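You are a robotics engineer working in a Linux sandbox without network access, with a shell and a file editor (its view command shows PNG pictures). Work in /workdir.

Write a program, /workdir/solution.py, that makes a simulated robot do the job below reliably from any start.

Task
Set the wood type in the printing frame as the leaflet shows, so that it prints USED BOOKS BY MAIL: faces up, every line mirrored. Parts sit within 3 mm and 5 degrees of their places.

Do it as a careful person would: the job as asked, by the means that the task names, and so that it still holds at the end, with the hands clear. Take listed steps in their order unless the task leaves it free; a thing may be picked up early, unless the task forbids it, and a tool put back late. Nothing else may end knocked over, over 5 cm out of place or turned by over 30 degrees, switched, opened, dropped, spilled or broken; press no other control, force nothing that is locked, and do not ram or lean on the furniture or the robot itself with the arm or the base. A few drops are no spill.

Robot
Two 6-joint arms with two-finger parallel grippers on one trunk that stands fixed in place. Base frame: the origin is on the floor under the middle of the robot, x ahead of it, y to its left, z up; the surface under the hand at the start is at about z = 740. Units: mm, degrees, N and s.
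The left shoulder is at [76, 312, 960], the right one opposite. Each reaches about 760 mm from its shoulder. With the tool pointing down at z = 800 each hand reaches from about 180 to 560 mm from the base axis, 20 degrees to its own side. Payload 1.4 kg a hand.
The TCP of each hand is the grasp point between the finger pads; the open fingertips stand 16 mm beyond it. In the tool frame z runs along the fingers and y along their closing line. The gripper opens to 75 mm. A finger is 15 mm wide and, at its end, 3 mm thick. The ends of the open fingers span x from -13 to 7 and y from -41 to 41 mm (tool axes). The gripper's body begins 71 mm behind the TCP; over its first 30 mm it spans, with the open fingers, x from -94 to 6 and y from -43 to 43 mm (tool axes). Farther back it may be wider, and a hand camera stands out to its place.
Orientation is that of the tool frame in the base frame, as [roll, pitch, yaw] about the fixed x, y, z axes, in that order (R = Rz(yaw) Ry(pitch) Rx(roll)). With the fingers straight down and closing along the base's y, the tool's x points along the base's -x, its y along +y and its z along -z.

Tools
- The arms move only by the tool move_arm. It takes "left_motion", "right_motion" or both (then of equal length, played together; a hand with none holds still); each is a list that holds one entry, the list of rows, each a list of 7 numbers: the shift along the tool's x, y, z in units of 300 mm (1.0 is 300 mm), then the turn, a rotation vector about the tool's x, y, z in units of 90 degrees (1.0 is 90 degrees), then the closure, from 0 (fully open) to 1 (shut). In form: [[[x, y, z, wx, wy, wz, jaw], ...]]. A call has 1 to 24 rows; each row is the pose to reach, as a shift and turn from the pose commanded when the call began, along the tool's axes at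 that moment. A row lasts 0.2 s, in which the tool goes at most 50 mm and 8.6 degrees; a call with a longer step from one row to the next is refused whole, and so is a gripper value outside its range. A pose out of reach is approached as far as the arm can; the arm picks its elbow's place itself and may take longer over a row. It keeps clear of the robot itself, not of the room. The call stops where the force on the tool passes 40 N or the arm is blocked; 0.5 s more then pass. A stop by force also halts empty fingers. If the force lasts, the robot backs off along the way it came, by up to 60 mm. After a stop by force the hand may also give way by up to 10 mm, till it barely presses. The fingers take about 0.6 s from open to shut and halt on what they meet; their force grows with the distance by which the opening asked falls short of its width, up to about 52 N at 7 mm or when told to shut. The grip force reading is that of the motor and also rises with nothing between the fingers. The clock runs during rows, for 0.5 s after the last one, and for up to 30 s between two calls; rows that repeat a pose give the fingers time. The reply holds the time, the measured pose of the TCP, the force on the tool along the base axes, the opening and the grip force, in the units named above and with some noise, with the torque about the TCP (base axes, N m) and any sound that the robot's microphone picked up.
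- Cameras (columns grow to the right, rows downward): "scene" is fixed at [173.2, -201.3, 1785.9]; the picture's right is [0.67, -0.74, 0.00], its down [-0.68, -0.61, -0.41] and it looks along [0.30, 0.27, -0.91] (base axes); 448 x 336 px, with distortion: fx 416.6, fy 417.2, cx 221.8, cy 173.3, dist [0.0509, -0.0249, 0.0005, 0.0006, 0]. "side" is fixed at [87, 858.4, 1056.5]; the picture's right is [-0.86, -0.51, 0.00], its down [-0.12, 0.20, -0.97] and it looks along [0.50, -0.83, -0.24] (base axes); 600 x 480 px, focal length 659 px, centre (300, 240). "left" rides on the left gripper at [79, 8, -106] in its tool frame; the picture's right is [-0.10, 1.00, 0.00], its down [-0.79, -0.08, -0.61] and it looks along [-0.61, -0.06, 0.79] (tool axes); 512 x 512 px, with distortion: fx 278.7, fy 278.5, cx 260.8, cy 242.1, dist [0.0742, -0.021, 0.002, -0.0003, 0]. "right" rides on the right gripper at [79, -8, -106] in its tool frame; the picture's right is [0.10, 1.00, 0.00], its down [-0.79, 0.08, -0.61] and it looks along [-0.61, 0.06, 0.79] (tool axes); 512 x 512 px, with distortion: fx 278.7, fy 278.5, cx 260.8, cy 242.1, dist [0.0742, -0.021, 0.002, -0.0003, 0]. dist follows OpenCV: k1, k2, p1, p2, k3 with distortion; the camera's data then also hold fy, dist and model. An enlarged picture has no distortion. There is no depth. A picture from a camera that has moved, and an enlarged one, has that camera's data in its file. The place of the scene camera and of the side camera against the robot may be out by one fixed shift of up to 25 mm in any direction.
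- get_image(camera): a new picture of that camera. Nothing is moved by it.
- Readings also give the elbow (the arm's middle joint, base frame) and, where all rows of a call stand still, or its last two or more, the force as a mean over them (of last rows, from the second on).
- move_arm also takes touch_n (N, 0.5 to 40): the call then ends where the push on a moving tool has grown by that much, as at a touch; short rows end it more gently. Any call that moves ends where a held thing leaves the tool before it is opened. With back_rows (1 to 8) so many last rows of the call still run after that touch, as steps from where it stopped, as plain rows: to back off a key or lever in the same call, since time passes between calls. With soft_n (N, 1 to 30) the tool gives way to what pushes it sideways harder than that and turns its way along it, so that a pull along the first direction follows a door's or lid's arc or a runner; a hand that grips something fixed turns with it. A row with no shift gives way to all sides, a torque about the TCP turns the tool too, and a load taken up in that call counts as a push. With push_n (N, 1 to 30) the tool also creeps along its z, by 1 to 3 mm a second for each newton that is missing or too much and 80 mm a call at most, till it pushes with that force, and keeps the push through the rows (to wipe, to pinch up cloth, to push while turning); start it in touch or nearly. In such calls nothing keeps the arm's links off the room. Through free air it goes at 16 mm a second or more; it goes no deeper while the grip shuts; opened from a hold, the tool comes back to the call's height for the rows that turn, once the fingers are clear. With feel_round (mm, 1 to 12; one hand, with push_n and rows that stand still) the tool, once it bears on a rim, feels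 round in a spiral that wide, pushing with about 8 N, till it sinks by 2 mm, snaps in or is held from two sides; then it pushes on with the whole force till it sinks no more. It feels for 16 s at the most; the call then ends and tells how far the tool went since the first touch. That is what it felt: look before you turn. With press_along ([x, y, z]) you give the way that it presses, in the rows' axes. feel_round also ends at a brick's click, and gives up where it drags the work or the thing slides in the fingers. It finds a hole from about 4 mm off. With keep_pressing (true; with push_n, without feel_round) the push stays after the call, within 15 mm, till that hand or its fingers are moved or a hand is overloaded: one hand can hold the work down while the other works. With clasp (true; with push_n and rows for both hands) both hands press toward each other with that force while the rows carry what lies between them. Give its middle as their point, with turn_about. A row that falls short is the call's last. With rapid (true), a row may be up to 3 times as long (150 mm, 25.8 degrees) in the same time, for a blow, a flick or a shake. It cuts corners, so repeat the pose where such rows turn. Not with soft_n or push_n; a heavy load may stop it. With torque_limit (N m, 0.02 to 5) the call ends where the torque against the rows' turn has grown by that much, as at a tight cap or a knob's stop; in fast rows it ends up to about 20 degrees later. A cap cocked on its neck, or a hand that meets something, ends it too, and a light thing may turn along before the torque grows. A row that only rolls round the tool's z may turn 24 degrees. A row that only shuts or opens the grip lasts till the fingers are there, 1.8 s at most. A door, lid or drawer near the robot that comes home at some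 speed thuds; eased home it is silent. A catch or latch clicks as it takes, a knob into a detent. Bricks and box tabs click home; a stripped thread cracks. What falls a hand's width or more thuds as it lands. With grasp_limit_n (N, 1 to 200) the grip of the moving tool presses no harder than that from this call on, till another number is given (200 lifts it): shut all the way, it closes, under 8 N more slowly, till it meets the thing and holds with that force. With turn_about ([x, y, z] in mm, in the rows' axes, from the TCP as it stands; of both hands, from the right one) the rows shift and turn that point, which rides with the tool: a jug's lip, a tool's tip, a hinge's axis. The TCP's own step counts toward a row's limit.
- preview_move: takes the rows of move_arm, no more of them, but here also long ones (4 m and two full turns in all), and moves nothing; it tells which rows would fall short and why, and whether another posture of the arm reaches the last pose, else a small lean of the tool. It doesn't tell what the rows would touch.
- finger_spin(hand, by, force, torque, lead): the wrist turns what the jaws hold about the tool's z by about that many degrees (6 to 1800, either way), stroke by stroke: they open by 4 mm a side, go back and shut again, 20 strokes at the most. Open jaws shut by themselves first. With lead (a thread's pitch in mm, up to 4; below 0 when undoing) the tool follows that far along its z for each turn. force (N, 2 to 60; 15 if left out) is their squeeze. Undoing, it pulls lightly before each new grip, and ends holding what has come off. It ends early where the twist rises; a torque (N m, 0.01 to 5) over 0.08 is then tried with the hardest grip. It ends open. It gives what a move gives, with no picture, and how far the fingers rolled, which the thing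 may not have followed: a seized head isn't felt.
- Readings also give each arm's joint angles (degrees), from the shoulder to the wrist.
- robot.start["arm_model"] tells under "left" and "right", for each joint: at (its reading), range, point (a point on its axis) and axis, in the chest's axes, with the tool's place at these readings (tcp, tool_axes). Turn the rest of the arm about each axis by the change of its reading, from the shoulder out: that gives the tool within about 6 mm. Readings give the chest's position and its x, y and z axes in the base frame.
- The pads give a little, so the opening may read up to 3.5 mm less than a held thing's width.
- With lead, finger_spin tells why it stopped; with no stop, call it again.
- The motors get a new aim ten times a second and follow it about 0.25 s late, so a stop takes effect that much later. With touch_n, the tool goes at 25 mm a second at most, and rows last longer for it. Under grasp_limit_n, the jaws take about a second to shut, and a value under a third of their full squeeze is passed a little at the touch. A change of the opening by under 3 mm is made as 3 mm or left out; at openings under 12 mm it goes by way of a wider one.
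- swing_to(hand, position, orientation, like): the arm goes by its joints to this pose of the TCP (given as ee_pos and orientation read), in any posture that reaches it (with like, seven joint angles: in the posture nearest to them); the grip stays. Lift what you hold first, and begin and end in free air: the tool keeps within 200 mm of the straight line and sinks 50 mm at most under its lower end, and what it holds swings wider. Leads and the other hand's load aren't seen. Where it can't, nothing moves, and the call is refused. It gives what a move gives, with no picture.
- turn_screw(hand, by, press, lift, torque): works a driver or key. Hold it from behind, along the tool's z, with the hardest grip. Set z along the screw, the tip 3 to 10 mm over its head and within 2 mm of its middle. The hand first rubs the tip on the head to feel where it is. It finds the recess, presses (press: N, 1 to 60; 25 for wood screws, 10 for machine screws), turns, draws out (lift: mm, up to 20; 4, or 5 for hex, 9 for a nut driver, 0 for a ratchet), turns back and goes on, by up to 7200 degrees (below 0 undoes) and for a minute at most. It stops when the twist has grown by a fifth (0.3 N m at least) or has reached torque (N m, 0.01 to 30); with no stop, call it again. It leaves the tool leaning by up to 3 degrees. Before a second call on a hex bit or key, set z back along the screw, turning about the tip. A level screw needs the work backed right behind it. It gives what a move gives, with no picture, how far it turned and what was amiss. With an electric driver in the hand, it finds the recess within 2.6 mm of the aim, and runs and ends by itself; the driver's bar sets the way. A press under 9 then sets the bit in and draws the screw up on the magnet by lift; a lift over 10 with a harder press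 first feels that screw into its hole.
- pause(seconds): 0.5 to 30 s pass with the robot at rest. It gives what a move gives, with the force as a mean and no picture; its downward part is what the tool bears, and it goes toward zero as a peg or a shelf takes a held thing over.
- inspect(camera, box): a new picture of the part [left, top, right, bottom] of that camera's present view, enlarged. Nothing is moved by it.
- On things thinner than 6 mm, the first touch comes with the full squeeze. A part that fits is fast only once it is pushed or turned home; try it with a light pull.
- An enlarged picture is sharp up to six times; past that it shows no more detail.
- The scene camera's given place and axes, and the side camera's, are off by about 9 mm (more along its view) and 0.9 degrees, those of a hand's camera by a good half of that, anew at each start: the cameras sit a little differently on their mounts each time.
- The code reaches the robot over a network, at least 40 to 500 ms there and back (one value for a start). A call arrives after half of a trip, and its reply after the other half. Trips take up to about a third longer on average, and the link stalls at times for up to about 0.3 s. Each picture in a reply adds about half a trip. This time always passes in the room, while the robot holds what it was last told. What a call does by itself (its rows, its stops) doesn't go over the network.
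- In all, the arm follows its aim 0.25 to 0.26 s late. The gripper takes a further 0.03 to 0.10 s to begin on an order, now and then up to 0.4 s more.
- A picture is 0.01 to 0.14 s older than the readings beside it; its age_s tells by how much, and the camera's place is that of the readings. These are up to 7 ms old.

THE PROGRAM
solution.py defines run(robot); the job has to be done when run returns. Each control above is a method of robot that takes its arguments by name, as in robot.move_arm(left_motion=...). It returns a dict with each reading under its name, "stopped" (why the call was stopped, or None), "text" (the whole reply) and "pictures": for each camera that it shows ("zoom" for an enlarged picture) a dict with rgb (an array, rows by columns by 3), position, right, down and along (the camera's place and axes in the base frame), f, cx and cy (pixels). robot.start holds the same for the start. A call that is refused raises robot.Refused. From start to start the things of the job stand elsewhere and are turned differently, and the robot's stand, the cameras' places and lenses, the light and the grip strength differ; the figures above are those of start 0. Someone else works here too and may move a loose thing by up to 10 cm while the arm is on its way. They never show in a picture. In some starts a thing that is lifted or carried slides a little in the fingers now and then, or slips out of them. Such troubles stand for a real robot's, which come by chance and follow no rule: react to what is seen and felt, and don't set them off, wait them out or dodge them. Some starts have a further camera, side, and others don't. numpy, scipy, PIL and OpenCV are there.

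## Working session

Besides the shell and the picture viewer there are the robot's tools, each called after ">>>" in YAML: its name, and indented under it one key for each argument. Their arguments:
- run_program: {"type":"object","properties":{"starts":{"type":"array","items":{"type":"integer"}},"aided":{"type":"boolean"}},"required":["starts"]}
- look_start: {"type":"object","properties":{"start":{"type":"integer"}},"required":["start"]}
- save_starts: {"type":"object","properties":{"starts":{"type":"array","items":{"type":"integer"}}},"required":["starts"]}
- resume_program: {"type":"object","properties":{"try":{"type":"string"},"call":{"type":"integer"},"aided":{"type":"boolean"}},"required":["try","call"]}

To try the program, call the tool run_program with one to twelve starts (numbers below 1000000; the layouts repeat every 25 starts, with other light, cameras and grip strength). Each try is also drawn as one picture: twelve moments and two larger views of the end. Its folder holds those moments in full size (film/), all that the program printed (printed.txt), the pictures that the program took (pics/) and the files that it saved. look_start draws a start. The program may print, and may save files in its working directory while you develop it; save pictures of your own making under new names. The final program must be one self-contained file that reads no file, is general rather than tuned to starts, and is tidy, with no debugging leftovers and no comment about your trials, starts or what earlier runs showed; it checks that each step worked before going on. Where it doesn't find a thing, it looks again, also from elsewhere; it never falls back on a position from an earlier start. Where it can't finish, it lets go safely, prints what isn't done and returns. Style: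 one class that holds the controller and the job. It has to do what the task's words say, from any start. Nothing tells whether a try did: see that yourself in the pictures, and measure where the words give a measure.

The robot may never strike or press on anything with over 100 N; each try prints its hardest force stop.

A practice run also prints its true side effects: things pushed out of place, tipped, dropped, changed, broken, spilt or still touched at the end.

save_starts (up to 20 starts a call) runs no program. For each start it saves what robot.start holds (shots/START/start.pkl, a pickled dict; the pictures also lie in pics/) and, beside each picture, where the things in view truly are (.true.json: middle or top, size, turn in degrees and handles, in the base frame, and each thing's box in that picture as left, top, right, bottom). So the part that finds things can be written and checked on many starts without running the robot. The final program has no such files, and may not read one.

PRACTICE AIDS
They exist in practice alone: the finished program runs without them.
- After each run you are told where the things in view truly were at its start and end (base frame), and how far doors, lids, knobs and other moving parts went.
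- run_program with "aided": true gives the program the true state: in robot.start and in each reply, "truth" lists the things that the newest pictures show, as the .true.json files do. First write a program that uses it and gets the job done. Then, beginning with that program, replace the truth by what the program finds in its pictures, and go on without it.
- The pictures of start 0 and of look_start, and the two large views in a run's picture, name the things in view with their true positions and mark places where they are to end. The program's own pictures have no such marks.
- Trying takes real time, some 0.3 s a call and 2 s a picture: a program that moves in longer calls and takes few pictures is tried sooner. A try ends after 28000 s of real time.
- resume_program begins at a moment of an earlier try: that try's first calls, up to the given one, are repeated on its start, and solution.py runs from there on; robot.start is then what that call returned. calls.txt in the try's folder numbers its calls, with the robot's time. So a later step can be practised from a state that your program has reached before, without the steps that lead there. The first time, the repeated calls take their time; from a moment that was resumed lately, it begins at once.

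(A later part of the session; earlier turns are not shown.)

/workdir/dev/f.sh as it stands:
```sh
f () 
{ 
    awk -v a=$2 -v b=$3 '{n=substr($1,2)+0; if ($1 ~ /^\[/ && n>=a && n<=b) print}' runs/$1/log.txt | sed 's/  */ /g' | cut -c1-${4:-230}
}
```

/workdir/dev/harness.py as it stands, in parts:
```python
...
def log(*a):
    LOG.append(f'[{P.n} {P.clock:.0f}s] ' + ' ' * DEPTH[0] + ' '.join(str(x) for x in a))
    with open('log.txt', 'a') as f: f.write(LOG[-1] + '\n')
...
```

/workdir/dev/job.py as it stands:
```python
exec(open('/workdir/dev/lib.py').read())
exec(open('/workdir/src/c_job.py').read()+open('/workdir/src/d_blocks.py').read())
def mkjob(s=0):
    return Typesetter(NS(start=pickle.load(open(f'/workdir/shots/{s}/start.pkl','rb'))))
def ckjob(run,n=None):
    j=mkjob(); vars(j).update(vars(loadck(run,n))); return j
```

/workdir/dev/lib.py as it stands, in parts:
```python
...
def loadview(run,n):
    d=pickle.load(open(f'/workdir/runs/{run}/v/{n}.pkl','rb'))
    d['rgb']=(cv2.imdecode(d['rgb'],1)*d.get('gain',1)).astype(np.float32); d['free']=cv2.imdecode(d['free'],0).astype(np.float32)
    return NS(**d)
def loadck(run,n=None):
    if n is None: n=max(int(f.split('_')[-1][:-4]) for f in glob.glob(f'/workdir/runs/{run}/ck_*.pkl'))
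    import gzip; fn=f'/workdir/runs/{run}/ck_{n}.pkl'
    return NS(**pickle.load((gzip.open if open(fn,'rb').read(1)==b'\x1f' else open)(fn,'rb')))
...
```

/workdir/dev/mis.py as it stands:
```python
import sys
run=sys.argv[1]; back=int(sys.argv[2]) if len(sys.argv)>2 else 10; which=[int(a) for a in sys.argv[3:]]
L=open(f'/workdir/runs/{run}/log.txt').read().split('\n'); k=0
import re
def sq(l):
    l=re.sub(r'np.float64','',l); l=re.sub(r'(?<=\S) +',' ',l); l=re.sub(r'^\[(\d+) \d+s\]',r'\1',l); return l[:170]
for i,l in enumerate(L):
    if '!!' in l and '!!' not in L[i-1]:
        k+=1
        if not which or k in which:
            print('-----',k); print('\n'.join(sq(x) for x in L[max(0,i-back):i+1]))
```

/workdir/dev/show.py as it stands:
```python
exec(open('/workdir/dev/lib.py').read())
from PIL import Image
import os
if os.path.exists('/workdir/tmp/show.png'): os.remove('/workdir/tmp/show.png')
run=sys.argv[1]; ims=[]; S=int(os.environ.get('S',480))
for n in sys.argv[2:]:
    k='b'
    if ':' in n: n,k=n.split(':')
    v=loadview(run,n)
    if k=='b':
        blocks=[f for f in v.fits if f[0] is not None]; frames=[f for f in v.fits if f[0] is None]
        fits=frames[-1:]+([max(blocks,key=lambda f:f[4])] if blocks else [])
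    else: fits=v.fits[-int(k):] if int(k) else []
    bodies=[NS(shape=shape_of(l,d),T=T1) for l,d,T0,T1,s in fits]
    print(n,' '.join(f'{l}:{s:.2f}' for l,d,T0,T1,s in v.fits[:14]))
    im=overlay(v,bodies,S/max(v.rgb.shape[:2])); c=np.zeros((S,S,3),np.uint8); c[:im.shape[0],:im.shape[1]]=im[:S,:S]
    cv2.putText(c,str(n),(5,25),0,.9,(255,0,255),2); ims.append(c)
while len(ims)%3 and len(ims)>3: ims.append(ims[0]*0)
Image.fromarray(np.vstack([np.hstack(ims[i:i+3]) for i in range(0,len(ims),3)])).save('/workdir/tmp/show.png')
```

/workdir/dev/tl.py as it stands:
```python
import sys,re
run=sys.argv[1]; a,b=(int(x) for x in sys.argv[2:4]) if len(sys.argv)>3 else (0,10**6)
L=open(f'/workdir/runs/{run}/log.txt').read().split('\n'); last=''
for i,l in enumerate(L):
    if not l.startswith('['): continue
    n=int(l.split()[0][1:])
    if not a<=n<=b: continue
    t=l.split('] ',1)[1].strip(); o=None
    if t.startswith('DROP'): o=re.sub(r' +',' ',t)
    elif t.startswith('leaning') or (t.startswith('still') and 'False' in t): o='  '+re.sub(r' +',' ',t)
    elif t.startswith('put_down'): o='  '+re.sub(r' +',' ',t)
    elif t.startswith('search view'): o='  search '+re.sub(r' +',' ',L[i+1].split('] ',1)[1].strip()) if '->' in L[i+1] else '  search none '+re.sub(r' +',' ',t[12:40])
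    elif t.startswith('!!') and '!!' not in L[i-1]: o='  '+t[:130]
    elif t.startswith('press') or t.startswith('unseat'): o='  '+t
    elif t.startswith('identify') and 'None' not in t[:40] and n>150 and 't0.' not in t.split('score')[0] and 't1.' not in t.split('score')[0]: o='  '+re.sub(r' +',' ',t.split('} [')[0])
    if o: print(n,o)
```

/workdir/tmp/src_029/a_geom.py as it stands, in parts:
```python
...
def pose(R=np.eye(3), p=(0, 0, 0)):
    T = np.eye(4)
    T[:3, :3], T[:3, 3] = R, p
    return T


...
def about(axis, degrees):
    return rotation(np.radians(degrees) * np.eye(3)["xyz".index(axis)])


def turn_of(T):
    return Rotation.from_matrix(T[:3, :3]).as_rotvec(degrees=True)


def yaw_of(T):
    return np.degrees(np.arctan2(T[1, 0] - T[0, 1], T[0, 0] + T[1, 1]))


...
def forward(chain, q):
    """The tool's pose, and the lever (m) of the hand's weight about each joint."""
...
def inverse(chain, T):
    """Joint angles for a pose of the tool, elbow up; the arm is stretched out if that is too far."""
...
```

View /workdir/tmp/show.png

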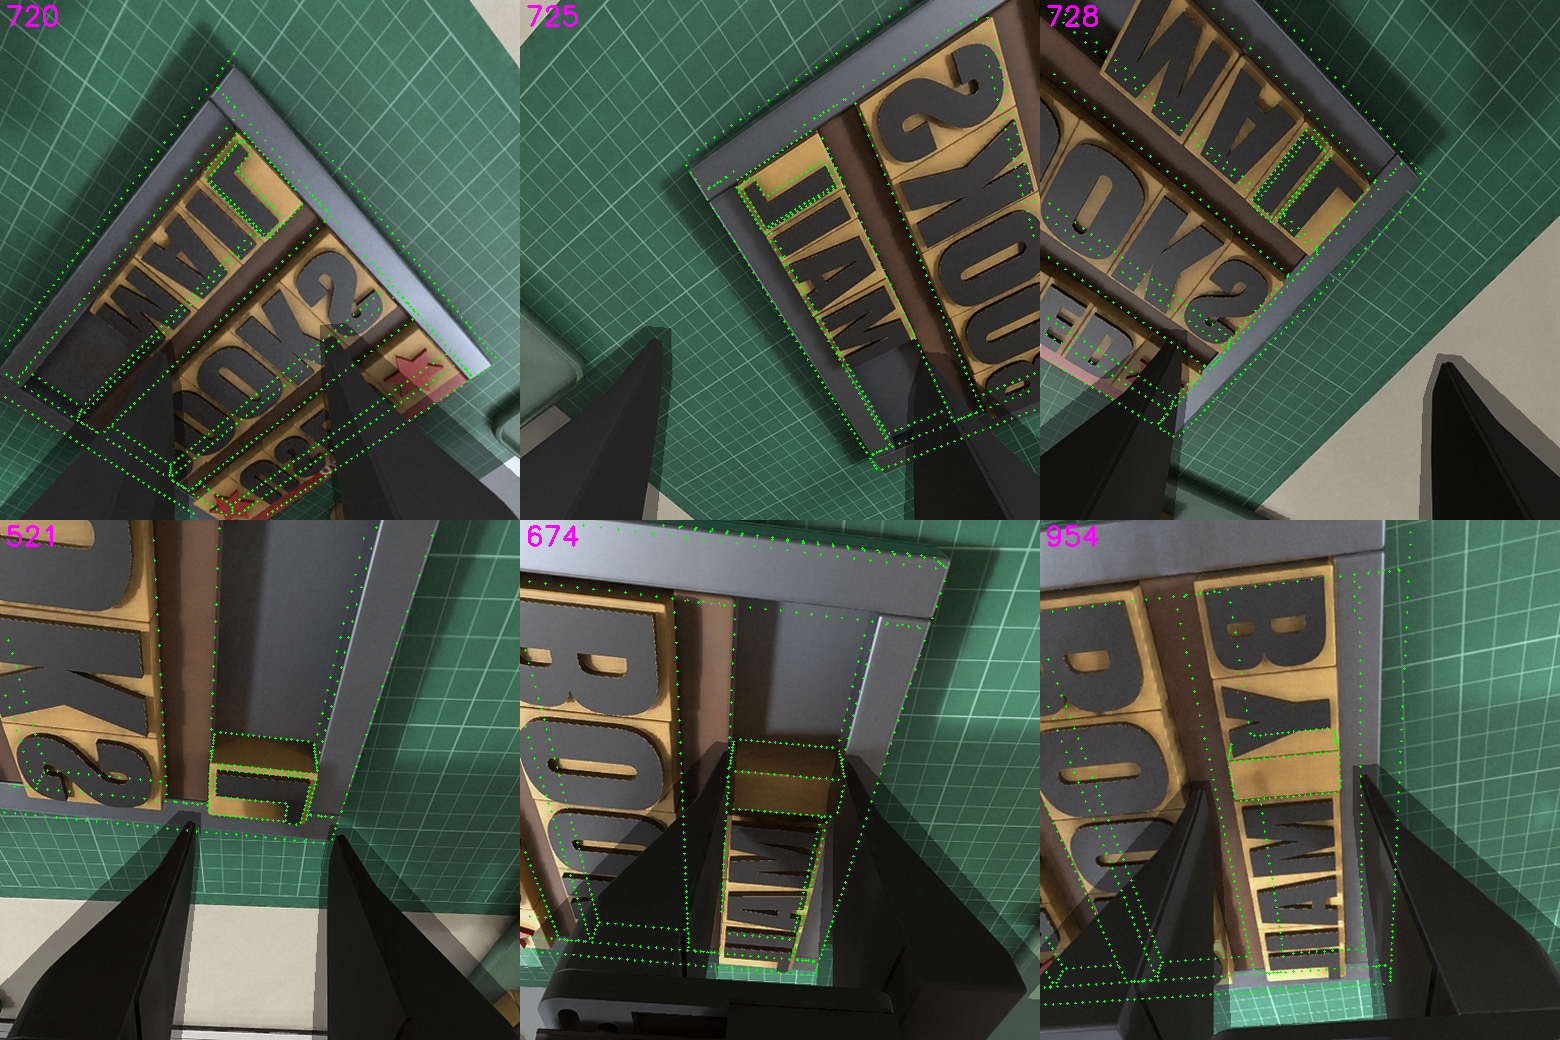

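```bash
cd /workdir; . dev/f.sh; f 029_start35 8 51 180 | grep -v ' look \|drive\|grip'; python3 dev/mis.py 029_start35 24 2 3 | grep -v ' look '
```

```text
[10 13s] see_fingertips right
[16 20s] find_frame
[18 23s] spot_frame view [430. 0. 740.] 240 range(0, 360, 6)
[18 23s] -> {T=<[515.3 -12.4 755.4] y-111.9 t1.3> score=0.97}
[19 23s] spot_frame view [515.3 -12.4 755.4] 15 [-111.89]
[19 23s] -> {T=<[514.6 -12. 758.6] y-112.0 t0.5> score=0.99}
[19 23s] CK study_frame
[19 23s] study_frame 6
[22 33s] spot_frame view [514.6 -12. 740. ] 70 [-128. -124. -120. -116. -112. -108. -104. -100. -96.]
[24 39s] spot_frame view [514.6 -12. 740. ] 70 [-128. -124. -120. -116. -112. -108. -104. -100. -96.]
[24 39s] -> {T=<[528.3 -41.6 752. ] y-111.6 t5.1> score=0.97}
[26 43s] spot_frame view [514.6 -12. 740. ] 70 [-128. -124. -120. -116. -112. -108. -104. -100. -96.]
[26 43s] -> {T=<[519.7 -46.1 757.1] y-111.6 t5.9> score=0.96}
[30 57s] spot_frame view [514.6 -12. 740. ] 70 [-128. -124. -120. -116. -112. -108. -104. -100. -96.]
[30 57s] -> {T=<[537.5 -25.8 750.9] y-111.2 t4.7> score=0.95}
[32 61s] spot_frame view [514.6 -12. 740. ] 70 [-128. -124. -120. -116. -112. -108. -104. -100. -96.]
[32 61s] -> {T=<[535.4 -40.8 752.7] y-111.4 t5.4> score=0.96}
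[34 66s] spot_frame view [514.6 -12. 740. ] 70 [-128. -124. -120. -116. -112. -108. -104. -100. -96.]
[34 66s] -> {T=<[531. -42.7 767.5] y-111.4 t5.5> score=0.97}
[39 84s] spot_frame view [514.6 -12. 740. ] 70 [-128. -124. -120. -116. -112. -108. -104. -100. -96.]
[41 89s] spot_frame view [514.6 -12. 740. ] 70 [-128. -124. -120. -116. -112. -108. -104. -100. -96.]
[41 89s] -> {T=<[533.8 -37.9 730.2] y-111.3 t5.2> score=0.97}
[43 95s] spot_frame view [514.6 -12. 740. ] 70 [-128. -124. -120. -116. -112. -108. -104. -100. -96.]
[43 95s] -> {T=<[526.7 -37. 737. ] y-111.1 t4.7> score=0.95}
[46 104s] spot_frame view [514.6 -12. 740. ] 70 [-128. -124. -120. -116. -112. -108. -104. -100. -96.]
[46 104s] -> {T=<[513.1 -23.8 727.2] y-111.2 t4.9> score=0.95}
[48 109s] spot_frame view [514.6 -12. 740. ] 70 [-128. -124. -120. -116. -112. -108. -104. -100. -96.]
[48 109s] -> {T=<[518.9 -36. 732.1] y-110.9 t5.3> score=0.92}
[50 114s] spot_frame view [514.6 -12. 740. ] 70 [-128. -124. -120. -116. -112. -108. -104. -100. -96.]
[50 114s] calibrate table 739.9 ['<[529.3 -18.8 739.9] y-112.6 t0.0>'] 9
[50 114s] left [-0.4 -0.9 0.8 4.6 0. -1.7 0.9 0.9 -0.5 23.8 -3.3 -1.4] [-2.3 -1.3 4.9 0.3 -0.1 0.2]
[50 114s] right [ -0.5 -0.5 0.1 -4.8 -0.4 1.5 1. -0.1 0.4 -20.1 -0.9 0.6] [-2.1 -2.6 5.6 0.2 0.6 -0.2]
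[50 114s] !! study_frame RuntimeError('the views of the frame do not agree')
[50 114s] !! take_stock RuntimeError('the views of the frame do not agree')
[50 114s] CK take_stock
[50 114s] take_stock
[50 114s] free_hands
----- 2
245 row [-0.5 1.3 1.9 -0.2 -0.1 0.1] 0.76 7
245 hold [ -2. -0.9 -25.2 -0. 11.9 0.2] score 0.95 8
245 held [ 5.9 1.5 38.9 9. 0.1 -0.3]
245 -> <[382.2 -17.6 741.9] y-112.3 t0.2>
246 drive left 1 <[440.5 -28.6 791.4] ty-113.4 t14.8> miss [-1.3 -0.4 2.5] [ 0.1 0. -0.2] lead [ 1.6 -0.7 -0.3 -0. -0.1 0.2] F [0.2, 0.2, 1.3] w 35.3
247 drive left 1 <[440.5 -28.6 791.4] ty-113.4 t14.8> miss [-0.3 0.3 -0.2] [0.2 0.2 0.1] lead [ 1.9 -1. -0. -0.3 -0.3 0.1] F [-0.7, 0.3, -1.0] w 35.3
247 align left slot(E,-14,59) <[-8.6 61.1 24.8] y0.0 t9.0> [1.50,1.20,1.20,1.50,..]
248 row [-0.6 1. 1.2 -0.2 -0.1 0.2] 0.73 7
248 hold [ -1.6 -1.1 -25.3 0. 11.9 0.3] score 0.93 8
248 held [ 5.1 2.1 18.3 8.8 0.1 0.1]
248 -> <[381.9 -17.4 741.2] y-112.2 t0.2>
249 drive left 10 <[438.9 -27.4 776.8] ty-112.5 t12.0> miss [ 1.4 -1.4 0.6] [-0.5 -1. 0.3] lead [ 1.9 -1. -0. -0.3 -0.3 0.1] F [-1.2, -0.2, 1.9] w 35.3
250 row [ 0.7 0.6 1.3 -0.4 -0.2 0.1] 0.76 7
250 hold [ -1.1 -0.8 -25.3 -0.2 11.4 0. ] score 0.83 23
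250 held [ 4.9 -0.3 4.5 1.2 -0.4 0.1]
251 drive left 2 <[444.5 -20.5 776.7] ty-112.3 t11.6> miss [-0.1 -3.4 1.2] [-0.6 0.2 0.3] lead [ 1.9 -1. -0. -0.3 -0.3 0.1] F [-2.7, 0.5, 0.3] w 35.3
251 release left 4.50
252 grip left ((45.0),) 45.3 0.1
253 drive left 1 <[445.4 -24.7 803.1] ty-112.1 t12.4> miss [ 1.6 -1.1 -0.9] [-0.2 -0. -0.1] lead [ 0.3 0.1 0.8 -0. -0.3 0.2] F [-0.2, 0.0, -0.3] w 45.3
254 row [ 0.1 1.4 2.2 -0.1 -0. 0. ] 0.66 7
254 seat slot(E,-14,59) None [ 0.5 0.2 -0.5 -0.3 0. 0.3] 0.88 face 0.46
254 !! insert RuntimeError('the E block is not seen to sit in its slot')
----- 3
503 drive right 1 <[ 564.8 -244.5 799.6] ty86.3 t19.1> miss [ 1. -0.3 -0.8] [0. 0.2 0.2] lead [ 1. -0.2 1.6 -0.2 -0.4 0.1] F [2.6, -0.2, 0.0] w 64.5
504 drive right 1 <[ 564.8 -244.5 799.6] ty86.3 t19.1> miss [1.4 0.2 1.1] [-0.1 -0.6 0.1] lead [-0.3 -0.4 0.7 -0.1 0.2 -0. ] F [-2.5, 0.2, -0.2] w 64.5
505 drive right 1 <[ 564.8 -244.5 799.6] ty86.3 t19.1> miss [-0.2 0.2 1. ] [-0.2 -0.2 0.2] lead [-0. -0.5 -0.2 0. 0.4 -0.2] F [-1.1, 0.1, -0.2] w 64.5
505 sight right {shape=large O T=<[ 565.2 -238.8 742.5] y-93.7 t0.0> score=0.96}
506 -> True
507 drive right 1 <[ 566.9 -245.5 799.7] ty86.2 t19.1> miss [-3. 0.4 -2.6] [ 0. 1. -0.2] lead [ 3. -0.9 2.1 0. -0.7 0.1] F [3.4, -0.6, -0.4] w 64.5
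508 drive right 1 <[ 566.9 -245.5 799.7] ty86.2 t19.1> miss [ 2.2 -0.4 2.6] [ 0.1 -0.3 0.1] lead [ 0.9 -0.6 -0.4 -0.1 -0.3 -0.1] F [2.2, 0.5, 0.8] w 64.5
509 drive right 1 <[ 566.9 -245.5 799.7] ty86.2 t19.1> miss [ 2. -0.4 0.5] [ 0.1 -0.6 -0.2] lead [-1.1 -0.2 -0.6 -0.2 0.3 0.1] F [-2.4, -0.3, -0.2] w 64.5
510 drive right 1 <[ 566.9 -245.5 799.7] ty86.2 t19.1> miss [-3.1 0.1 -1.8] [-0.2 0.9 0.2] lead [ 2. -0.3 0.8 -0. -0.7 -0.1] F [2.8, 0.3, -0.9] w 64.5
510 sight right {shape=large O T=<[ 567.3 -239.8 742.5] y-93.8 t0.0> score=0.96}
511 -> True
512 drive right 1 <[ 571.3 -245.4 801. ] ty86.1 t19.1> miss [-0.5 -0.7 -0.7] [-0.1 -0.1 -0.2] lead [ 2.4 0.5 1.6 0.1 -0.5 0.1] F [2.8, -0.8, -0.9] w 64.5
512 sight right {shape=large O T=<[ 571.7 -239.7 743.8] y-93.9 t0.0> score=0.96}
513 -> True
514 drive right 1 <[ 577.2 -246.1 802.2] ty85.9 t19.1> miss [ 1.7 -0.9 3.3] [ 0.1 -1.3 -0.1] lead [ 0.8 1.3 -1.4 -0. 0.7 0.2] F [-0.6, 0.6, -0.2] w 64.5
515 SHORT ['right hand out of reach, approached as far as the arm can: row 1 (row 1: joint 4 at its end (1 is at the shoulder); short by 3.0 mm and 1.0 degrees)']
515 drive right 1 <[ 577.2 -246.1 802.2] ty85.9 t19.1> miss [ 1.4 -0.9 3.3] [ 0.1 -1.2 -0.2] lead [ 0. 0. 0. -0. 0. 0.] F [-0.3, -0.4, 0.4] w 64.5
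516 drive right 1 <[ 577.2 -246.1 802.2] ty85.9 t19.1> miss [-5.7 -0.4 -5. ] [-0. 0.6 0.1] lead [ 5.6 0.5 4.5 0. -0.7 -0.1] F [0.8, -0.1, -1.0] w 64.5
517 SHORT ['right hand out of reach, approached as far as the arm can: row 1 (row 1: joint 4 at its end (1 is at the shoulder); short by 9.0 mm and 0.0 degrees)']
517 drive right 1 <[ 577.2 -246.1 802.2] ty85.9 t19.1> miss [-5.7 -0.4 -5. ] [-0. 0.6 0.1] lead [ 0. 0. 0. 0. -0. 0.] F [0.7, -0.2, -0.8] w 64.5
518 drive right 1 <[ 571.5 -246.5 797.3] ty85.9 t19.1> miss [0.1 0. 0.1] [ 0. -0. 0.] lead [ 0. -0. -0.1 -0. -0. 0. ] F [0.5, -0.3, -0.5] w 64.5
518 !! pick RuntimeError('the right hand is held up')
```

```bash
cd /workdir; python3 dev/mis.py 029_start35 20 4 5 6 | grep -v ' look '; python3 dev/tl.py 029_start35 250 1240
```

```text
----- 4
551 sight right {shape=large O T=<[ 568.8 -240.5 742.9] y-93.9 t0.0> score=0.95}
552 -> True
553 drive right 2 <[ 571.6 -245.9 770. ] ty86.1 t19.1> miss [-0.7 -0.4 1.7] [0.2 0.1 0. ] lead [-3.1 1.4 -1.1 0. 0.7 -0.1] F [1.9, 0.1, -0.1] w 64.5
554 drive right 1 <[ 571.6 -245.9 770. ] ty86.1 t19.1> miss [-1.5 -0.2 1. ] [0.2 0.2 0. ] lead [-1.7 1.6 -2.1 -0.1 0.4 -0.1] F [-1.3, 0.5, -0.1] w 64.5
555 drive right 1 <[ 571.6 -245.9 770. ] ty86.1 t19.1> miss [2.6 0.6 2.2] [-0. -0.8 0.1] lead [-4.2 1. -4. -0.1 1.2 -0.2] F [-1.5, -0.4, 0.1] w 64.5
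556 drive right 1 <[ 571.6 -245.9 770. ] ty86.1 t19.1> miss [-1.7 -0.1 -0.7] [0.1 0.4 0. ] lead [-2.5 1.1 -3.5 -0.2 0.8 -0.2] F [-1.4, 0.0, 1.4] w 64.5
557 drive right 1 <[ 571.6 -245.9 770. ] ty86.1 t19.1> miss [-0.7 0. -2. ] [-0.2 0.4 0. ] lead [-1.7 1. -1.6 -0. 0.4 -0.2] F [-1.4, -0.1, 0.0] w 64.5
558 grip right (0, 20) 47.4 19.1
559 drive right 1 <[ 572.2 -245.6 812.4] ty86.0 t18.9> miss [4.2 0.1 2.8] [ 0.1 -1.2 -0.2] lead [-5.9 0.9 -4. -0.1 1.6 -0. ] F [-0.1, -1.0, -0.2] w 47.4
559 -> True
559 CK insert
559 insert right slot(large O,32,0)
560 drive right 17 <[363.1 -56. 813.6] ty69.1 t21.1> miss [-19. -16.4 -7.8] [-3.5 4.2 -0.3] lead [12.8 17.5 1.7 3.4 -2.5 0.2] F [-1.0, -2.5, 3.9] w 47.4
561 drive right 1 <[363.1 -56. 813.6] ty69.1 t21.1> miss [13.8 16.5 3.7] [ 3.2 -2.7 0.2] lead [-0.9 0.9 -0.4 0.2 0.2 0.1] F [-1.4, 0.1, -1.2] w 47.4
562 drive right 1 <[363.1 -56. 813.6] ty69.1 t21.1> miss [-0.1 0.8 -1.2] [ 0.2 -0.2 0. ] lead [-0.8 0.1 0.9 0. 0.4 0.1] F [-0.1, 0.8, -1.6] w 47.4
562 align right slot(large O,32,0) <[36.6 2.4 47.8] y0.0 t9.0> [2.50,4,4,3,..]
563 row [-1.1 -1.3 0. -0.3 0.4 0.1] 0.59 7
563 hold [ 3.2 0. -26.6 -0. -19.1 -0. ] score 0.45 23
563 !! see_held RuntimeError('the large O block is not seen between the fingers')
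----- 5
834 drive right 1 <[ 590.5 -299.6 799.7] ty46.4 t19.9> miss [-2.6 1.3 -1.2] [-0. 0.7 -0. ] lead [ 0.4 -0.4 -2. 0. -0.1 -0.2] F [3.0, 0.8, 0.2] w 52.4
835 drive right 1 <[ 590.5 -299.6 799.7] ty46.4 t19.9> miss [ 0.5 0.4 -1.7] [ 0. 0.3 -0.1] lead [-0. -0.8 -0.4 0. -0.3 -0. ] F [2.5, -0.3, -0.1] w 52.4
836 drive right 1 <[ 590.5 -299.6 799.7] ty46.4 t19.9> miss [3. 0.2 3.3] [-0. -1.4 -0.2] lead [-3.1 -1. -3.2 0.1 1.1 0.1] F [-3.7, 0.9, 0.4] w 52.4
837 drive right 1 <[ 590.5 -299.6 799.7] ty46.4 t19.9> miss [-2.9 -0.2 -2.8] [-0. 1. 0.1] lead [-0.1 -0.8 -0.8 0.1 0.1 -0. ] F [2.0, 0.1, 0.1] w 52.4
837 sight right {shape=blank T=<[ 594.6 -295.3 742.6] y-133.6 t0.0> score=0.98}
838 -> True
839 drive right 1 <[ 594.3 -301.1 800.6] ty46.0 t19.9> miss [-0.5 -0.4 -2. ] [0. 0.3 0.1] lead [ 0.4 -0.4 1.1 0.1 -0.1 -0.1] F [2.4, 0.1, -0.1] w 52.4
840 drive right 1 <[ 594.3 -301.1 800.6] ty46.0 t19.9> miss [-0.6 -0.6 0.3] [0. 0.3 0.1] lead [ 1.1 0.2 0.7 0.1 -0.4 -0.2] F [3.1, -0.6, -0.3] w 52.4
840 sight right {shape=blank T=<[ 598.4 -296.9 743.5] y-134.0 t0.0> score=0.98}
841 -> True
842 SHORT ["right hand out of reach, approached as far as the arm can: row 2 (row 2: the arm can't take that pose from this posture; short by 3.0 mm and 0.0 degrees)"]
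842 drive right 1 <[ 602.2 -301.1 802.5] ty46.1 t19.9> miss [ 2.9 -0.3 6.6] [-0. -1.7 0. ] lead [ 0. 0. 0. 0. -0. -0.] F [-0.6, 0.3, 1.5] w 52.4
843 drive right 1 <[ 602.2 -301.1 802.5] ty46.1 t19.9> miss [-6.5 -0.1 -5.2] [0.1 0.9 0.1] lead [ 6.4 0.2 4.6 -0.1 -0.9 -0.1] F [1.1, -0.2, -0.6] w 52.4
844 drive right 1 <[ 602.2 -301.1 802.5] ty46.1 t19.9> miss [4.3 0.2 4.1] [-0.1 -1.9 0. ] lead [ 2.2 -0. 1. 0. 1. -0.1] F [-0.8, 0.1, 0.5] w 52.4
845 SHORT ["right hand out of reach, approached as far as the arm can: row 1 (row 1: the arm can't take that pose from this posture; short by 4.0 mm and 2.0 degrees)"]
845 drive right 1 <[ 602.2 -301.1 802.5] ty46.1 t19.9> miss [0. 0.2 0.3] [-0. -0.8 0.1] lead [ 0. 0. 0. 0. 0. -0.] F [-0.2, 0.1, 0.1] w 52.4
845 sight right {shape=blank T=<[ 606.4 -296.8 745.4] y-133.9 t0.0> score=0.98}
846 !! sight RuntimeError('the blank block is no longer where it lay')
----- 6
841 -> True
842 SHORT ["right hand out of reach, approached as far as the arm can: row 2 (row 2: the arm can't take that pose from this posture; short by 3.0 mm and 0.0 degrees)"]
842 drive right 1 <[ 602.2 -301.1 802.5] ty46.1 t19.9> miss [ 2.9 -0.3 6.6] [-0. -1.7 0. ] lead [ 0. 0. 0. 0. -0. -0.] F [-0.6, 0.3, 1.5] w 52.4
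843 drive right 1 <[ 602.2 -301.1 802.5] ty46.1 t19.9> miss [-6.5 -0.1 -5.2] [0.1 0.9 0.1] lead [ 6.4 0.2 4.6 -0.1 -0.9 -0.1] F [1.1, -0.2, -0.6] w 52.4
844 drive right 1 <[ 602.2 -301.1 802.5] ty46.1 t19.9> miss [4.3 0.2 4.1] [-0.1 -1.9 0. ] lead [ 2.2 -0. 1. 0. 1. -0.1] F [-0.8, 0.1, 0.5] w 52.4
845 SHORT ["right hand out of reach, approached as far as the arm can: row 1 (row 1: the arm can't take that pose from this posture; short by 4.0 mm and 2.0 degrees)"]
845 drive right 1 <[ 602.2 -301.1 802.5] ty46.1 t19.9> miss [0. 0.2 0.3] [-0. -0.8 0.1] lead [ 0. 0. 0. 0. 0. -0.] F [-0.2, 0.1, 0.1] w 52.4
845 sight right {shape=blank T=<[ 606.4 -296.8 745.4] y-133.9 t0.0> score=0.98}
846 !! sight RuntimeError('the blank block is no longer where it lay')
846 !! pick RuntimeError('the blank block is no longer where it lay')
846 !! advance RuntimeError('the blank block is no longer where it lay')
846 CK take_stock
846 take_stock
846 free_hands
847 grip right (58.4,) 58.3 0.2
848 drive right 1 <[ 593.8 -301.2 804. ] ty45.6 t19.0> miss [-5.2 -0.6 -3.3] [-0. 1. -0.3] lead [ 5.1 0.6 2.9 0. -1. 0.3] F [1.6, 0.1, -0.2] w 58.3
848 find_frame
849 STOP stopped in row 22 (right hand): the arm was blocked; the commanded pose is now the measured one
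849 !! drive RuntimeError('the right arm stopped: stopped in row 22 (right hand): the arm was blocked; the commanded pose is now the measured one')
254   !! insert RuntimeError('the E block is not seen to sit in its slot')
357   put_down right <[ 371. -188. 740.1] y-150.0 t0.2>
395   put_down left <[371. 282. 740.1] y180.0 t0.2>
518   !! pick RuntimeError('the right hand is held up')
528   still large O False 0.26 [-1.3 3. 0.8]
563   !! see_held RuntimeError('the large O block is not seen between the fingers')
564   put_down right <[ 371. -282. 740.] y-90.0 t0.1>
653   put_down right <[ 371. -188. 740.1] y-150.0 t0.4>
706   put_down right <[ 371. -188. 740.1] y-150.0 t0.2>
754   put_down right <[ 371. -188. 740.1] y-150.0 t0.3>
797   put_down left <[371. 235. 740.2] y-30.0 t0.5>
846   !! sight RuntimeError('the blank block is no longer where it lay')
849   !! drive RuntimeError('the right arm stopped: stopped in row 22 (right hand): the arm was blocked; the commanded pose is now the m
871   leaning [865, 867, 869, 871] [ 588.2 -288. 766. ] [blank] -> {shape=blank T=<[ 589. -293.5 762. ] ty-135.0 t0.8> score=0.94 gain=758.59} 8 s
954   press slot(blank,22,-59)
1049   !! advance RuntimeError('the large O block is not to be seen')
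1107   press slot(large O,-4,0)
```

```bash
cd /workdir; grep -A2 'calibrate' runs/029_start35/log.txt | cut -c1-200; cat > tmp/z.py <<'E'
exec(open('/workdir/dev/job.py').read())
import os
run='029_start35'
L=open(f'runs/{run}/log.txt').read().split('\n')
cks=sorted(int(f.split('_')[-1][:-4]) for f in glob.glob(f'runs/{run}/ck_*.pkl'))
j=ckjob(run,max(c for c in cks if c<500)); arm=j.arms['right']
print(np.degrees(arm.chain.limits), arm.flaws)
for n in list(range(495,560))+list(range(825,847)):
    if os.path.exists(f'runs/{run}/v/{n}.pkl'):
        v=loadview(run,n)
        if v.name!='right' or not v.fits: continue
        f=max(v.fits,key=lambda f:f[4])
        read=v.read@inv(arm.eye); q=inverse(arm.chain,read)
        print(n,f[0],'read',read[:3,3],'q',np.degrees(q),'cam',v.T[:3,3],'block',f[3][:3,3],round(f[4],2), 'tilt',turn_of(f[3]@inv(pose(about('z',yaw_of(f[3])))))[:2])
E
python3 tmp/z.py
```

```text
[50 114s]   calibrate table 739.9 ['<[529.3 -18.8 739.9] y-112.6 t0.0>'] 9
[50 114s]       left [-0.4 -0.9  0.8  4.6  0.  -1.7  0.9  0.9 -0.5 23.8 -3.3 -1.4] [-2.3 -1.3  4.9  0.3 -0.1  0.2]
[50 114s]       right [ -0.5  -0.5   0.1  -4.8  -0.4   1.5   1.   -0.1   0.4 -20.1  -0.9   0.6] [-2.1 -2.6  5.6  0.2  0.6 -0.2]
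--
[88 218s]   calibrate table 739.9 ['<[530.4 -18.2 739.9] y-112.3 t0.0>'] 12
[88 218s]       left [-0.7 -0.5  0.8  4.6 -0.2 -1.8  0.4  0.8 -1.8 24.2 -3.9 -0.1] [-2.5 -1.6  4.6  0.2  0.1  0.3]
[88 218s]       right [ -0.8  -0.1   0.2  -5.3  -0.5   0.9   0.5   0.8   0.  -20.3   0.7   2.7] [-1.9 -2.4  5.8  0.2  0.5 -0.2]
--
[139 333s]   calibrate table 740.0 ['<[531.7 -18.4 740. ] y-112.3 t0.0>', '<[380.8 -17.5 740. ] y-112.4 t0.0>'] 20
[139 333s]       left [-0.6 -0.   1.2  4.4 -0.2 -1.7 -0.4 -0.8 -3.  24.7 -3.2  0.6] [-2.5 -1.5  4.8  0.3  0.1  0.3]
[139 333s]       right [ -0.7   0.2   1.5  -5.7  -0.5   1.1  -0.4  -2.8   0.1 -18.6  -0.5   3.7] [-2.  -2.3  6.1  0.3  0.5 -0.2]
[[-148.  173.]
 [ -88.  118.]
 [   2.  175.]
 [ -88.   88.]
 [   2.  178.]
 [-118.  118.]] [ -0.66   0.19   1.46  -5.74  -0.48   1.1   -0.36  -2.82   0.07 -18.57  -0.5    3.73]
501 O read [ 558.21 -239.24  803.8 ] q [  5.49  68.37  37.4   76.36  70.97 -81.49] cam [ 562.35 -348.29  872.24] block [ 565.17 -238.82  742.46] 1.0 tilt [0.29 0.39]
506 O read [ 563.59 -242.25  799.58] q [  5.39  70.25  34.58  77.03  71.81 -82.4 ] cam [ 568.3  -350.34  869.69] block [ 567.27 -239.81  742.5 ] 1.0 tilt [0.06 0.4 ]
511 O read [ 562.95 -243.08  797.43] q [  5.28  73.23  29.19  80.61  71.73 -82.45] cam [ 569.   -351.22  867.1 ] block [ 571.66 -239.65  743.8 ] 1.0 tilt [-0.04  0.31]
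513 O read [ 569.35 -243.69  799.14] q [  5.14  75.25  24.7   82.04  71.72 -82.13] cam [ 573.68 -352.04  869.07] block [ 577.57 -240.38  745.06] 1.0 tilt [0.03 0.26]
542 O read [ 559.2  -239.76  801.32] q [  5.29  68.26  38.19  75.47  70.56 -81.84] cam [ 563.19 -349.4   869.09] block [ 565.37 -240.92  742.4 ] 1.0 tilt [0.24 0.3 ]
547 O read [ 562.93 -243.94  797.33] q [  5.14  71.81  32.04  78.74  71.62 -82.28] cam [ 567.9  -352.32  866.9 ] block [ 568.8  -240.53  742.9 ] 1.0 tilt [0.12 0.3 ]
552 O read [ 568.54 -244.23  800.58] q [  5.08  72.71  29.43  79.43  71.71 -82.32] cam [ 572.34 -352.68  870.59] block [ 571.99 -240.17  743.77] 1.0 tilt [0.14 0.37]
833   read [ 582.63 -289.97  798.15] q [  0.07  68.58  38.29  64.77  75.96 -45.97] cam [ 518.72 -377.62  868.74] block [ 594.65 -295.33  742.63] 1.0 tilt [0.21 0.2 ]
838   read [ 585.72 -295.58  794.41] q [ -0.48  71.73  32.88  67.72  75.95 -47.13] cam [ 523.18 -383.79  865.57] block [ 598.41 -296.82  743.46] 1.0 tilt [ 0.18 -0.06]
841   read [ 592.1  -297.17  798.17] q [ -0.64  74.5   26.48  70.62  76.   -46.86] cam [ 528.3  -385.03  868.88] block [ 606.37 -296.8   745.38] 1.0 tilt [ 0.14 -0.16]
846   read [ 599.97 -296.39  799.53] q [ -0.54  80.64  13.78  76.14  76.05 -46.8 ] cam [ 535.34 -384.28  869.54] block [ 625.56 -280.04  746.61] 0.45 tilt [-0.51 -0.56]
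```

```bash
cd /workdir; ls runs/029_start35 | grep -v ck_; sed -n '510,516p' runs/029_start35/calls.txt | cut -c1-400; cat > tmp/z.py <<'E'
exec(open('/workdir/dev/job.py').read())
import os
for run in ['029_start35','029_start29','029_start34']:
  cks=sorted(int(f.split('_')[-1][:-4]) for f in glob.glob(f'runs/{run}/ck_*.pkl'))
  for c in cks[::3]+([518,559,846] if '35' in run else []):
    j=loadck(run,c)
    for arm in j.arms.values():
        if arm.parked and c>0: continue
        F=forward(arm.chain,arm.q)[0]
        print(run[-2:],c,arm.name,'q',np.degrees(arm.q),'inv-q',np.degrees(inverse(arm.chain,arm.read)-arm.q),'read-fk',arm.read[:3,3]-F[:3,3])
E
python3 tmp/z.py | head -70
```

```text
calls.txt
film
film.png
log.txt
pics
printed.txt
solution.py
v
510 984.3 s move_arm
511 984.6 s inspect
512 986.5 s move_arm
513 986.8 s inspect
514 988.8 s move_arm
515 989.7 s move_arm
516 991.2 s move_arm
35 0 left q [-32.6   4.7 104.1  71.3  90.4 -32.5] inv-q [-0.03 -0.05  0.14 -0.11  0.02 -0.01] read-fk [-0.27  0.04 -0.39]
35 0 right q [-34.    4.6 104.8  70.3  90.4 -33.6] inv-q [ 0.01  0.03  0.04 -0.04  0.01 -0.  ] read-fk [ 0.01  0.03 -0.31]
35 168 left q [ -5.4  19.9 124.3  35.7  61.8 -95.8] inv-q [-0.07 -0.02  0.01 -0.03  0.02 -0.09] read-fk [0.19 0.47 0.07]
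35 212 right q [  0.7  43.3  83.3  58.5  81.5 -93.3] inv-q [ 0.09  0.02 -0.01 -0.07  0.04  0.06] read-fk [ 0.31  0.55 -0.11]
35 254 left q [ 43.1  55.1  62.6  52.2  78.4 -67.4] inv-q [-0.02  0.04  0.08 -0.    0.04 -0.06] read-fk [-0.1   0.58 -0.67]
35 321 left q [  0.9  52.9  65.   57.2  70.7 -88.9] inv-q [-0.07 -0.13  0.26 -0.2   0.02 -0.07] read-fk [-0.11  0.7  -0.08]
35 374 right q [ 20.6  35.4  98.2  51.3  90.4 -11.4] inv-q [ 0.09  0.09  0.04 -0.   -0.    0.02] read-fk [-0.6   0.33 -0.59]
35 411 left q [  2.9  24.2 115.3  35.2  89.9   4.2] inv-q [-0.03  0.    0.1  -0.14 -0.01 -0.02] read-fk [-0.12  0.14 -0.41]
35 470 right q [ 43.8  53.3  66.9  55.6  87.4 -24.7] inv-q [-0.01  0.03 -0.05  0.02 -0.01 -0.05] read-fk [ 0.14 -0.01 -0.06]
35 518 right q [  5.1  79.4  16.5  86.7  71.5 -82.2] inv-q [ 0.03  0.02  0.15 -0.07  0.01  0.03] read-fk [-0.32  0.16 -0.77]
35 596 right q [ 11.8  25.4 113.8  45.8  90.6 -82.1] inv-q [ 0.08  0.04  0.09 -0.09  0.02 -0.06] read-fk [-0.27  0.3  -0.51]
35 635 left q [ 58.5  55.2  63.7  54.5  89.4 -53.4] inv-q [-0.03 -0.1   0.14 -0.07  0.04  0.02] read-fk [0.23 0.34 0.27]
35 694 right q [ 51.2  55.   63.8  55.1  88.2 -17.7] inv-q [ 0.03 -0.   -0.03 -0.02  0.03  0.02] read-fk [0.06 0.28 0.14]
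35 743 right q [ 51.4  61.2  52.9  69.5  90.  -18.3] inv-q [-0.01  0.14 -0.17  0.14 -0.05  0.01] read-fk [-0.09 -0.08 -0.31]
35 783 right q [ 50.9  57.6  60.2  66.3  90.3 -18.7] inv-q [-0.04  0.01 -0.01 -0.05 -0.09 -0.01] read-fk [ 0.21  0.11 -0.13]
35 827 left q [ 54.8  37.2  96.2  40.9  88.5 -55.9] inv-q [-0.    0.03  0.08 -0.17 -0.05  0.05] read-fk [-0.07 -0.14 -0.53]
35 911 right q [ 14.2  48.   76.4  60.7  91.6 -76.4] inv-q [ 0.03  0.03 -0.03  0.03  0.03  0.1 ] read-fk [-0.11  0.09 -0.07]
35 949 left q [ 62.9  43.9  83.9  44.9  89.2 -48.2] inv-q [ 0.04  0.03  0.07 -0.12 -0.05  0.05] read-fk [-0.42 -0.21 -0.49]
35 1049 left q [ 44.6  46.9  66.8  49.2  92.2 -87.5] inv-q [-0.04 -0.03  0.14 -0.03  0.01 -0.06] read-fk [-0.04  0.62 -0.45]
35 518 right q [  5.1  79.4  16.5  86.7  71.5 -82.2] inv-q [ 0.03  0.02  0.15 -0.07  0.01  0.03] read-fk [-0.32  0.16 -0.77]
35 559 right q [  5.2  77.9  15.7  87.3  71.8 -81.9] inv-q [ 0.06  0.95 -1.92  0.98 -0.03  0.04] read-fk [ 0.32  0.67 -0.  ]
35 846 right q [ -0.5  79.5  15.8  75.2  76.  -46.7] inv-q [ 0.01 -0.42  0.99 -0.58 -0.03 -0.01] read-fk [ 0.07  0.12 -0.6 ]
29 0 left q [-31.6   4.5  92.2  82.9  90.5 -31.5] inv-q [-0.06  0.01 -0.05  0.04 -0.04 -0.04] read-fk [-0.11  0.16  0.12]
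29 0 right q [-34.9   4.6 104.5  70.5  90.5 -34.7] inv-q [-0.01 -0.02  0.06  0.02 -0.01 -0.02] read-fk [-0.31  0.17 -0.13]
29 82 right q [37.6 46.6 62.4 70.2 88.5 18.7] inv-q [ 0.05  0.01 -0.06  0.03 -0.01  0.05] read-fk [-0.16  0.44  0.21]
29 135 right q [ 27.7  23.5 119.1  35.9 116.5  88.8] inv-q [ 0.01  0.06  0.02  0.01 -0.02  0.03] read-fk [-0.32 -0.06 -0.39]
29 168 right q [  3.8  39.3  91.5  48.5  88.8 -86.7] inv-q [ 0.04  0.05  0.03  0.06  0.03 -0.06] read-fk [-0.5   0.2  -0.41]
29 213 left q [ 53.8  58.4  56.5  52.1 100.4  46.1] inv-q [-0.04 -0.09  0.    0.03  0.04 -0.06] read-fk [0.39 0.24 0.71]
29 253 left q [-0.5 55.6 60.5 60.7 91.9 86. ] inv-q [-0.11 -0.09  0.14  0.02 -0.02  0.01] read-fk [-0.53  0.83  0.09]
29 292 left q [28.6 55.6 61.1 60.1 90.4 -2.9] inv-q [ 0.   -0.09  0.1  -0.03  0.03 -0.07] read-fk [-0.13  0.14  0.27]
29 334 right q [ 20.6  21.9 119.9  37.7  88.6  21.8] inv-q [ 0.06 -0.08 -0.02 -0.04  0.05  0.05] read-fk [0.43 0.37 0.4 ]
29 367 right q [33.1 49.8 74.8 55.4 89.7 38.4] inv-q [ 0.01  0.01 -0.11  0.06  0.08  0.  ] read-fk [0.37 0.09 0.31]
29 414 left q [26.  53.9 64.6 58.3 90.1 24.3] inv-q [-0.07 -0.17  0.22 -0.06  0.04  0.01] read-fk [-0.11  0.76  0.41]
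29 454 right q [37.7 40.2 92.  48.1 87.4 44.1] inv-q [ 0.05  0.06 -0.08  0.04  0.06  0.06] read-fk [-0.02  0.27 -0.13]
29 496 right q [ 28.6  23.6 119.7  35.3 118.2  89.6] inv-q [ 0.03 -0.03 -0.07  0.08  0.    0.01] read-fk [0.14 0.26 0.37]
29 535 left q [38.3 52.6 67.6 48.3 95.9 30.7] inv-q [-0.07 -0.05  0.09 -0.04  0.01  0.05] read-fk [0.23 0.53 0.04]
29 577 right q [39.5 52.8 67.7 51.1 96.1 44.9] inv-q [ 0.03  0.13 -0.21  0.16  0.03  0.03] read-fk [-0.01  0.22 -0.14]
29 627 left q [ 21.4  20.  123.6  22.5  64.1 -67.8] inv-q [-0.03 -0.01 -0.    0.12 -0.04 -0.08] read-fk [-0.32  0.19  0.02]
29 660 right q [  2.1  57.9  57.3  63.1  87.8 -36.7] inv-q [ 0.05  0.09 -0.13  0.14  0.   -0.05] read-fk [-0.15  0.34 -0.11]
29 751 left q [ 47.3  45.9  65.   65.4  90.4 -90.2] inv-q [-0.   -0.11  0.14 -0.02  0.09  0.09] read-fk [-0.13  0.48  0.28]
29 779 left q [37.1 60.1 54.6 62.6 89.4 29.6] inv-q [ 0.01 -0.03  0.08  0.04  0.02  0.02] read-fk [-0.46  0.19 -0.05]
29 817 right q [39.6 51.2 56.  71.8 88.3 53.4] inv-q [ 0.03  0.09 -0.06  0.   -0.02 -0.05] read-fk [-0.15  0.24 -0.46]
29 849 right q [39.7 51.1 56.3 71.4 88.4 53. ] inv-q [ 0.03  0.18 -0.24  0.25 -0.04 -0.05] read-fk [-0.48  0.08 -0.29]
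29 883 right q [ 13.4  42.   86.7  50.7  89.  -74.3] inv-q [ 0.07 -0.01 -0.04  0.06  0.02 -0.03] read-fk [-0.06  0.45  0.21]
29 930 left q [45.5 38.8 93.8 45.3 89.  38.6] inv-q [ 0.03 -0.01  0.05  0.04  0.05 -0.05] read-fk [-0.42  0.33 -0.11]
29 962 left q [ 54.9  39.7  75.6  61.3  90.3 -14.7] inv-q [-0.08 -0.07  0.11 -0.   -0.05 -0.03] read-fk [0.03 0.6  0.05]
29 1035 right q [28.8 62.  50.4 49.7 97.9 32. ] inv-q [ 0.04  0.06 -0.1  -0.01 -0.01  0.03] read-fk [ 0.12  0.53 -0.06]
34 0 left q [-36.3   4.6  93.6  81.6  90.3 -36.2] inv-q [-0.02  0.   -0.03 -0.02  0.02  0.  ] read-fk [0.06 0.22 0.12]
34 0 right q [-30.2   4.9  91.4  83.3  90.4 -30.1] inv-q [-0.03  0.1  -0.07  0.04 -0.02 -0.05] read-fk [ 0.09 -0.18 -0.13]
34 88 left q [ 52.3  42.5  57.6  77.9  89.4 -52.5] inv-q [-0.07 -0.07  0.06  0.01 -0.02 -0.02] read-fk [0.19 0.51 0.27]
34 139 left q [ 24.   29.8 110.8  12.   99.6  20.6] inv-q [-0.04  0.02 -0.03 -0.06 -0.09 -0.05] read-fk [ 0.34 -0.12  0.04]
34 170 right q [-0.1 38.2 93.  46.8 90.6 89.7] inv-q [ 0.02  0.06 -0.12  0.06 -0.01 -0.03] read-fk [0.26 0.23 0.05]
34 214 left q [36.9 39.3 92.7 44.3 90.8 24.1] inv-q [-0.02 -0.05  0.04  0.   -0.02  0.05] read-fk [-0.07  0.08  0.2 ]
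34 255 left q [  2.5  56.3  60.5  61.4  90.1 -89.4] inv-q [-0.02 -0.05 -0.06  0.1  -0.09 -0.1 ] read-fk [ 0.11 -0.09  0.62]
34 304 left q [ 27.5  41.2  87.9  49.4  89.5 -33.5] inv-q [ 0.    0.03 -0.01  0.08  0.06  0.04] read-fk [-0.28  0.27 -0.07]
34 344 left q [ 27.1  46.3  78.6  53.7  89.4 -63.5] inv-q [-0.04  0.11 -0.2   0.09  0.06 -0.  ] read-fk [0.65 0.21 0.03]
34 383 right q [45.2 42.4 87.6 47.5 90.2 57.9] inv-q [-0.02  0.08 -0.04  0.03 -0.08 -0.07] read-fk [-0.22 -0.03 -0.34]
34 419 right q [  8.6  57.   58.7  62.7  90.8 104.5] inv-q [ 0.04  0.02 -0.04 -0.01  0.04  0.1 ] read-fk [0.17 0.31 0.02]
34 456 left q [40.8 52.6 67.1 49.2 95.7 28.8] inv-q [ 0.02 -0.08  0.1  -0.06  0.05  0.04] read-fk [-0.15  0.03  0.16]
34 499 right q [ 45.3  28.2 110.   38.4  91.4  59. ] inv-q [ 0.01  0.08 -0.07 -0.03  0.04 -0.02] read-fk [ 0.26  0.22 -0.24]
34 546 right q [ 43.9  30.7 106.9  39.7  92.9  56.8] inv-q [-0.04  0.08 -0.14  0.06 -0.02  0.05] read-fk [0.44 0.28 0.06]
34 592 left q [ 24.6  29.2 112.   10.5 100.8  21.4] inv-q [ 0.04 -0.06  0.03 -0.05  0.1  -0.02] read-fk [ 0.08 -0.05  0.32]
34 633 right q [ 11.4  25.5 115.6  32.4  91.4  12.8] inv-q [ 0.04  0.05 -0.14  0.04 -0.    0.03] read-fk [0.54 0.38 0.2 ]
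34 660 right q [ 10.2  38.8  92.   47.1  90.9 103.4] inv-q [-0.01  0.08 -0.15  0.13  0.    0.04] read-fk [0.18 0.02 0.  ]
34 703 left q [ 50.1  45.8  83.3  23.7 107.4  34.4] inv-q [-0.05 -0.04  0.07 -0.   -0.01  0.  ] read-fk [ 0.05  0.47 -0.03]
```

```bash
cd /workdir; . dev/f.sh; f 029_start35 1030 1110 | grep 'large O,-4\|row' | tail -24 | cut -c1-150; S=520 python3 dev/show.py 029_start35 254 22 39 50 563 1049
```

```text
[1030 1971s] row [ 1.4 0.4 2.5 -0.7 0.4 0.1] 0.74 7
[1033 1984s] row [-0.2 -0.4 1.4 -0.4 0.3 0.4] 0.67 7
[1037 2001s] row [ 2.8 0.7 0.2 -0.5 0.6 0. ] 0.8 7
[1039 2006s] row [-1.4 -1. 2.2 -0.4 0.4 0. ] 0.64 7
[1041 2015s] row [-1.4 -0.7 2.5 -0.3 0.6 0.4] 0.7 7
[1041 2015s] look_into slot(large O,-4,0)
[1044 2029s] row [-0.7 -0.6 2.2 -0.4 0.1 0.4] 0.69 7
[1044 2029s] seat slot(large O,-4,0) None [-0.5 -0.1 1.7 -0.1 -0.3 -0.1] 0.46 face 0.84
[1049 2049s] row [-0. -2.1 2. -0.3 0.3 -0.1] 0.69 7
[1049 2049s] seat slot(large O,-4,0) None [ 2.2 -0.3 -0.5 0.1 0.3 0.5] 0.44 face 0.84
[1049 2049s] advance slot(large O,-4,0)
[1097 2142s] look_into slot(large O,-4,0)
[1100 2156s] row [-0.5 0.2 2.7 0.1 -0.7 0.3] 0.71 7
[1100 2156s] seat slot(large O,-4,0) ok [ 0.8 0.8 4.8 -4. 0.9 -0.5] 0.73 face 0.92
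[1104 2167s] seat slot(large O,-4,0) None [ 0.7 0.7 5.1 -2.4 -0. -0.4] 0.71 face 0.89
[1104 2167s] look_into slot(large O,-4,0)
[1107 2178s] row [-0.4 0.2 2.9 0. -0.7 0.3] 0.68 7
[1107 2178s] seat slot(large O,-4,0) ok [ 0.9 0.7 4.9 -4.2 0.7 -0.5] 0.74 face 0.92
[1107 2178s] advance slot(large O,-4,0)
[1107 2178s] press slot(large O,-4,0)
254 None:0.62 None:0.66 None:0.65 None:0.66 None:0.65 None:0.66 None:0.66 E:0.88
22 None:0.20 None:0.21 None:0.13 None:0.12 None:0.13 None:0.13 None:0.02 None:0.02 None:0.14 None:0.14
39 None:0.23 None:0.25 None:0.52 None:0.50 None:0.07 None:0.08 None:0.07 None:0.08 None:0.17 None:0.18
50 None:0.28 None:0.29 None:0.10 None:0.10 None:0.09 None:0.08 None:0.24 None:0.29 None:0.09 None:0.09
563 None:0.31 None:0.59 None:0.59 None:0.59 None:0.59 None:0.25 None:0.59 O:0.20 O:0.26 O:0.10 O:0.41 O:0.19 O:0.22 O:0.24
1049 None:0.69 None:0.62 None:0.69 None:0.62 None:0.68 None:0.59 None:0.68 O:0.44 O:0.45
```

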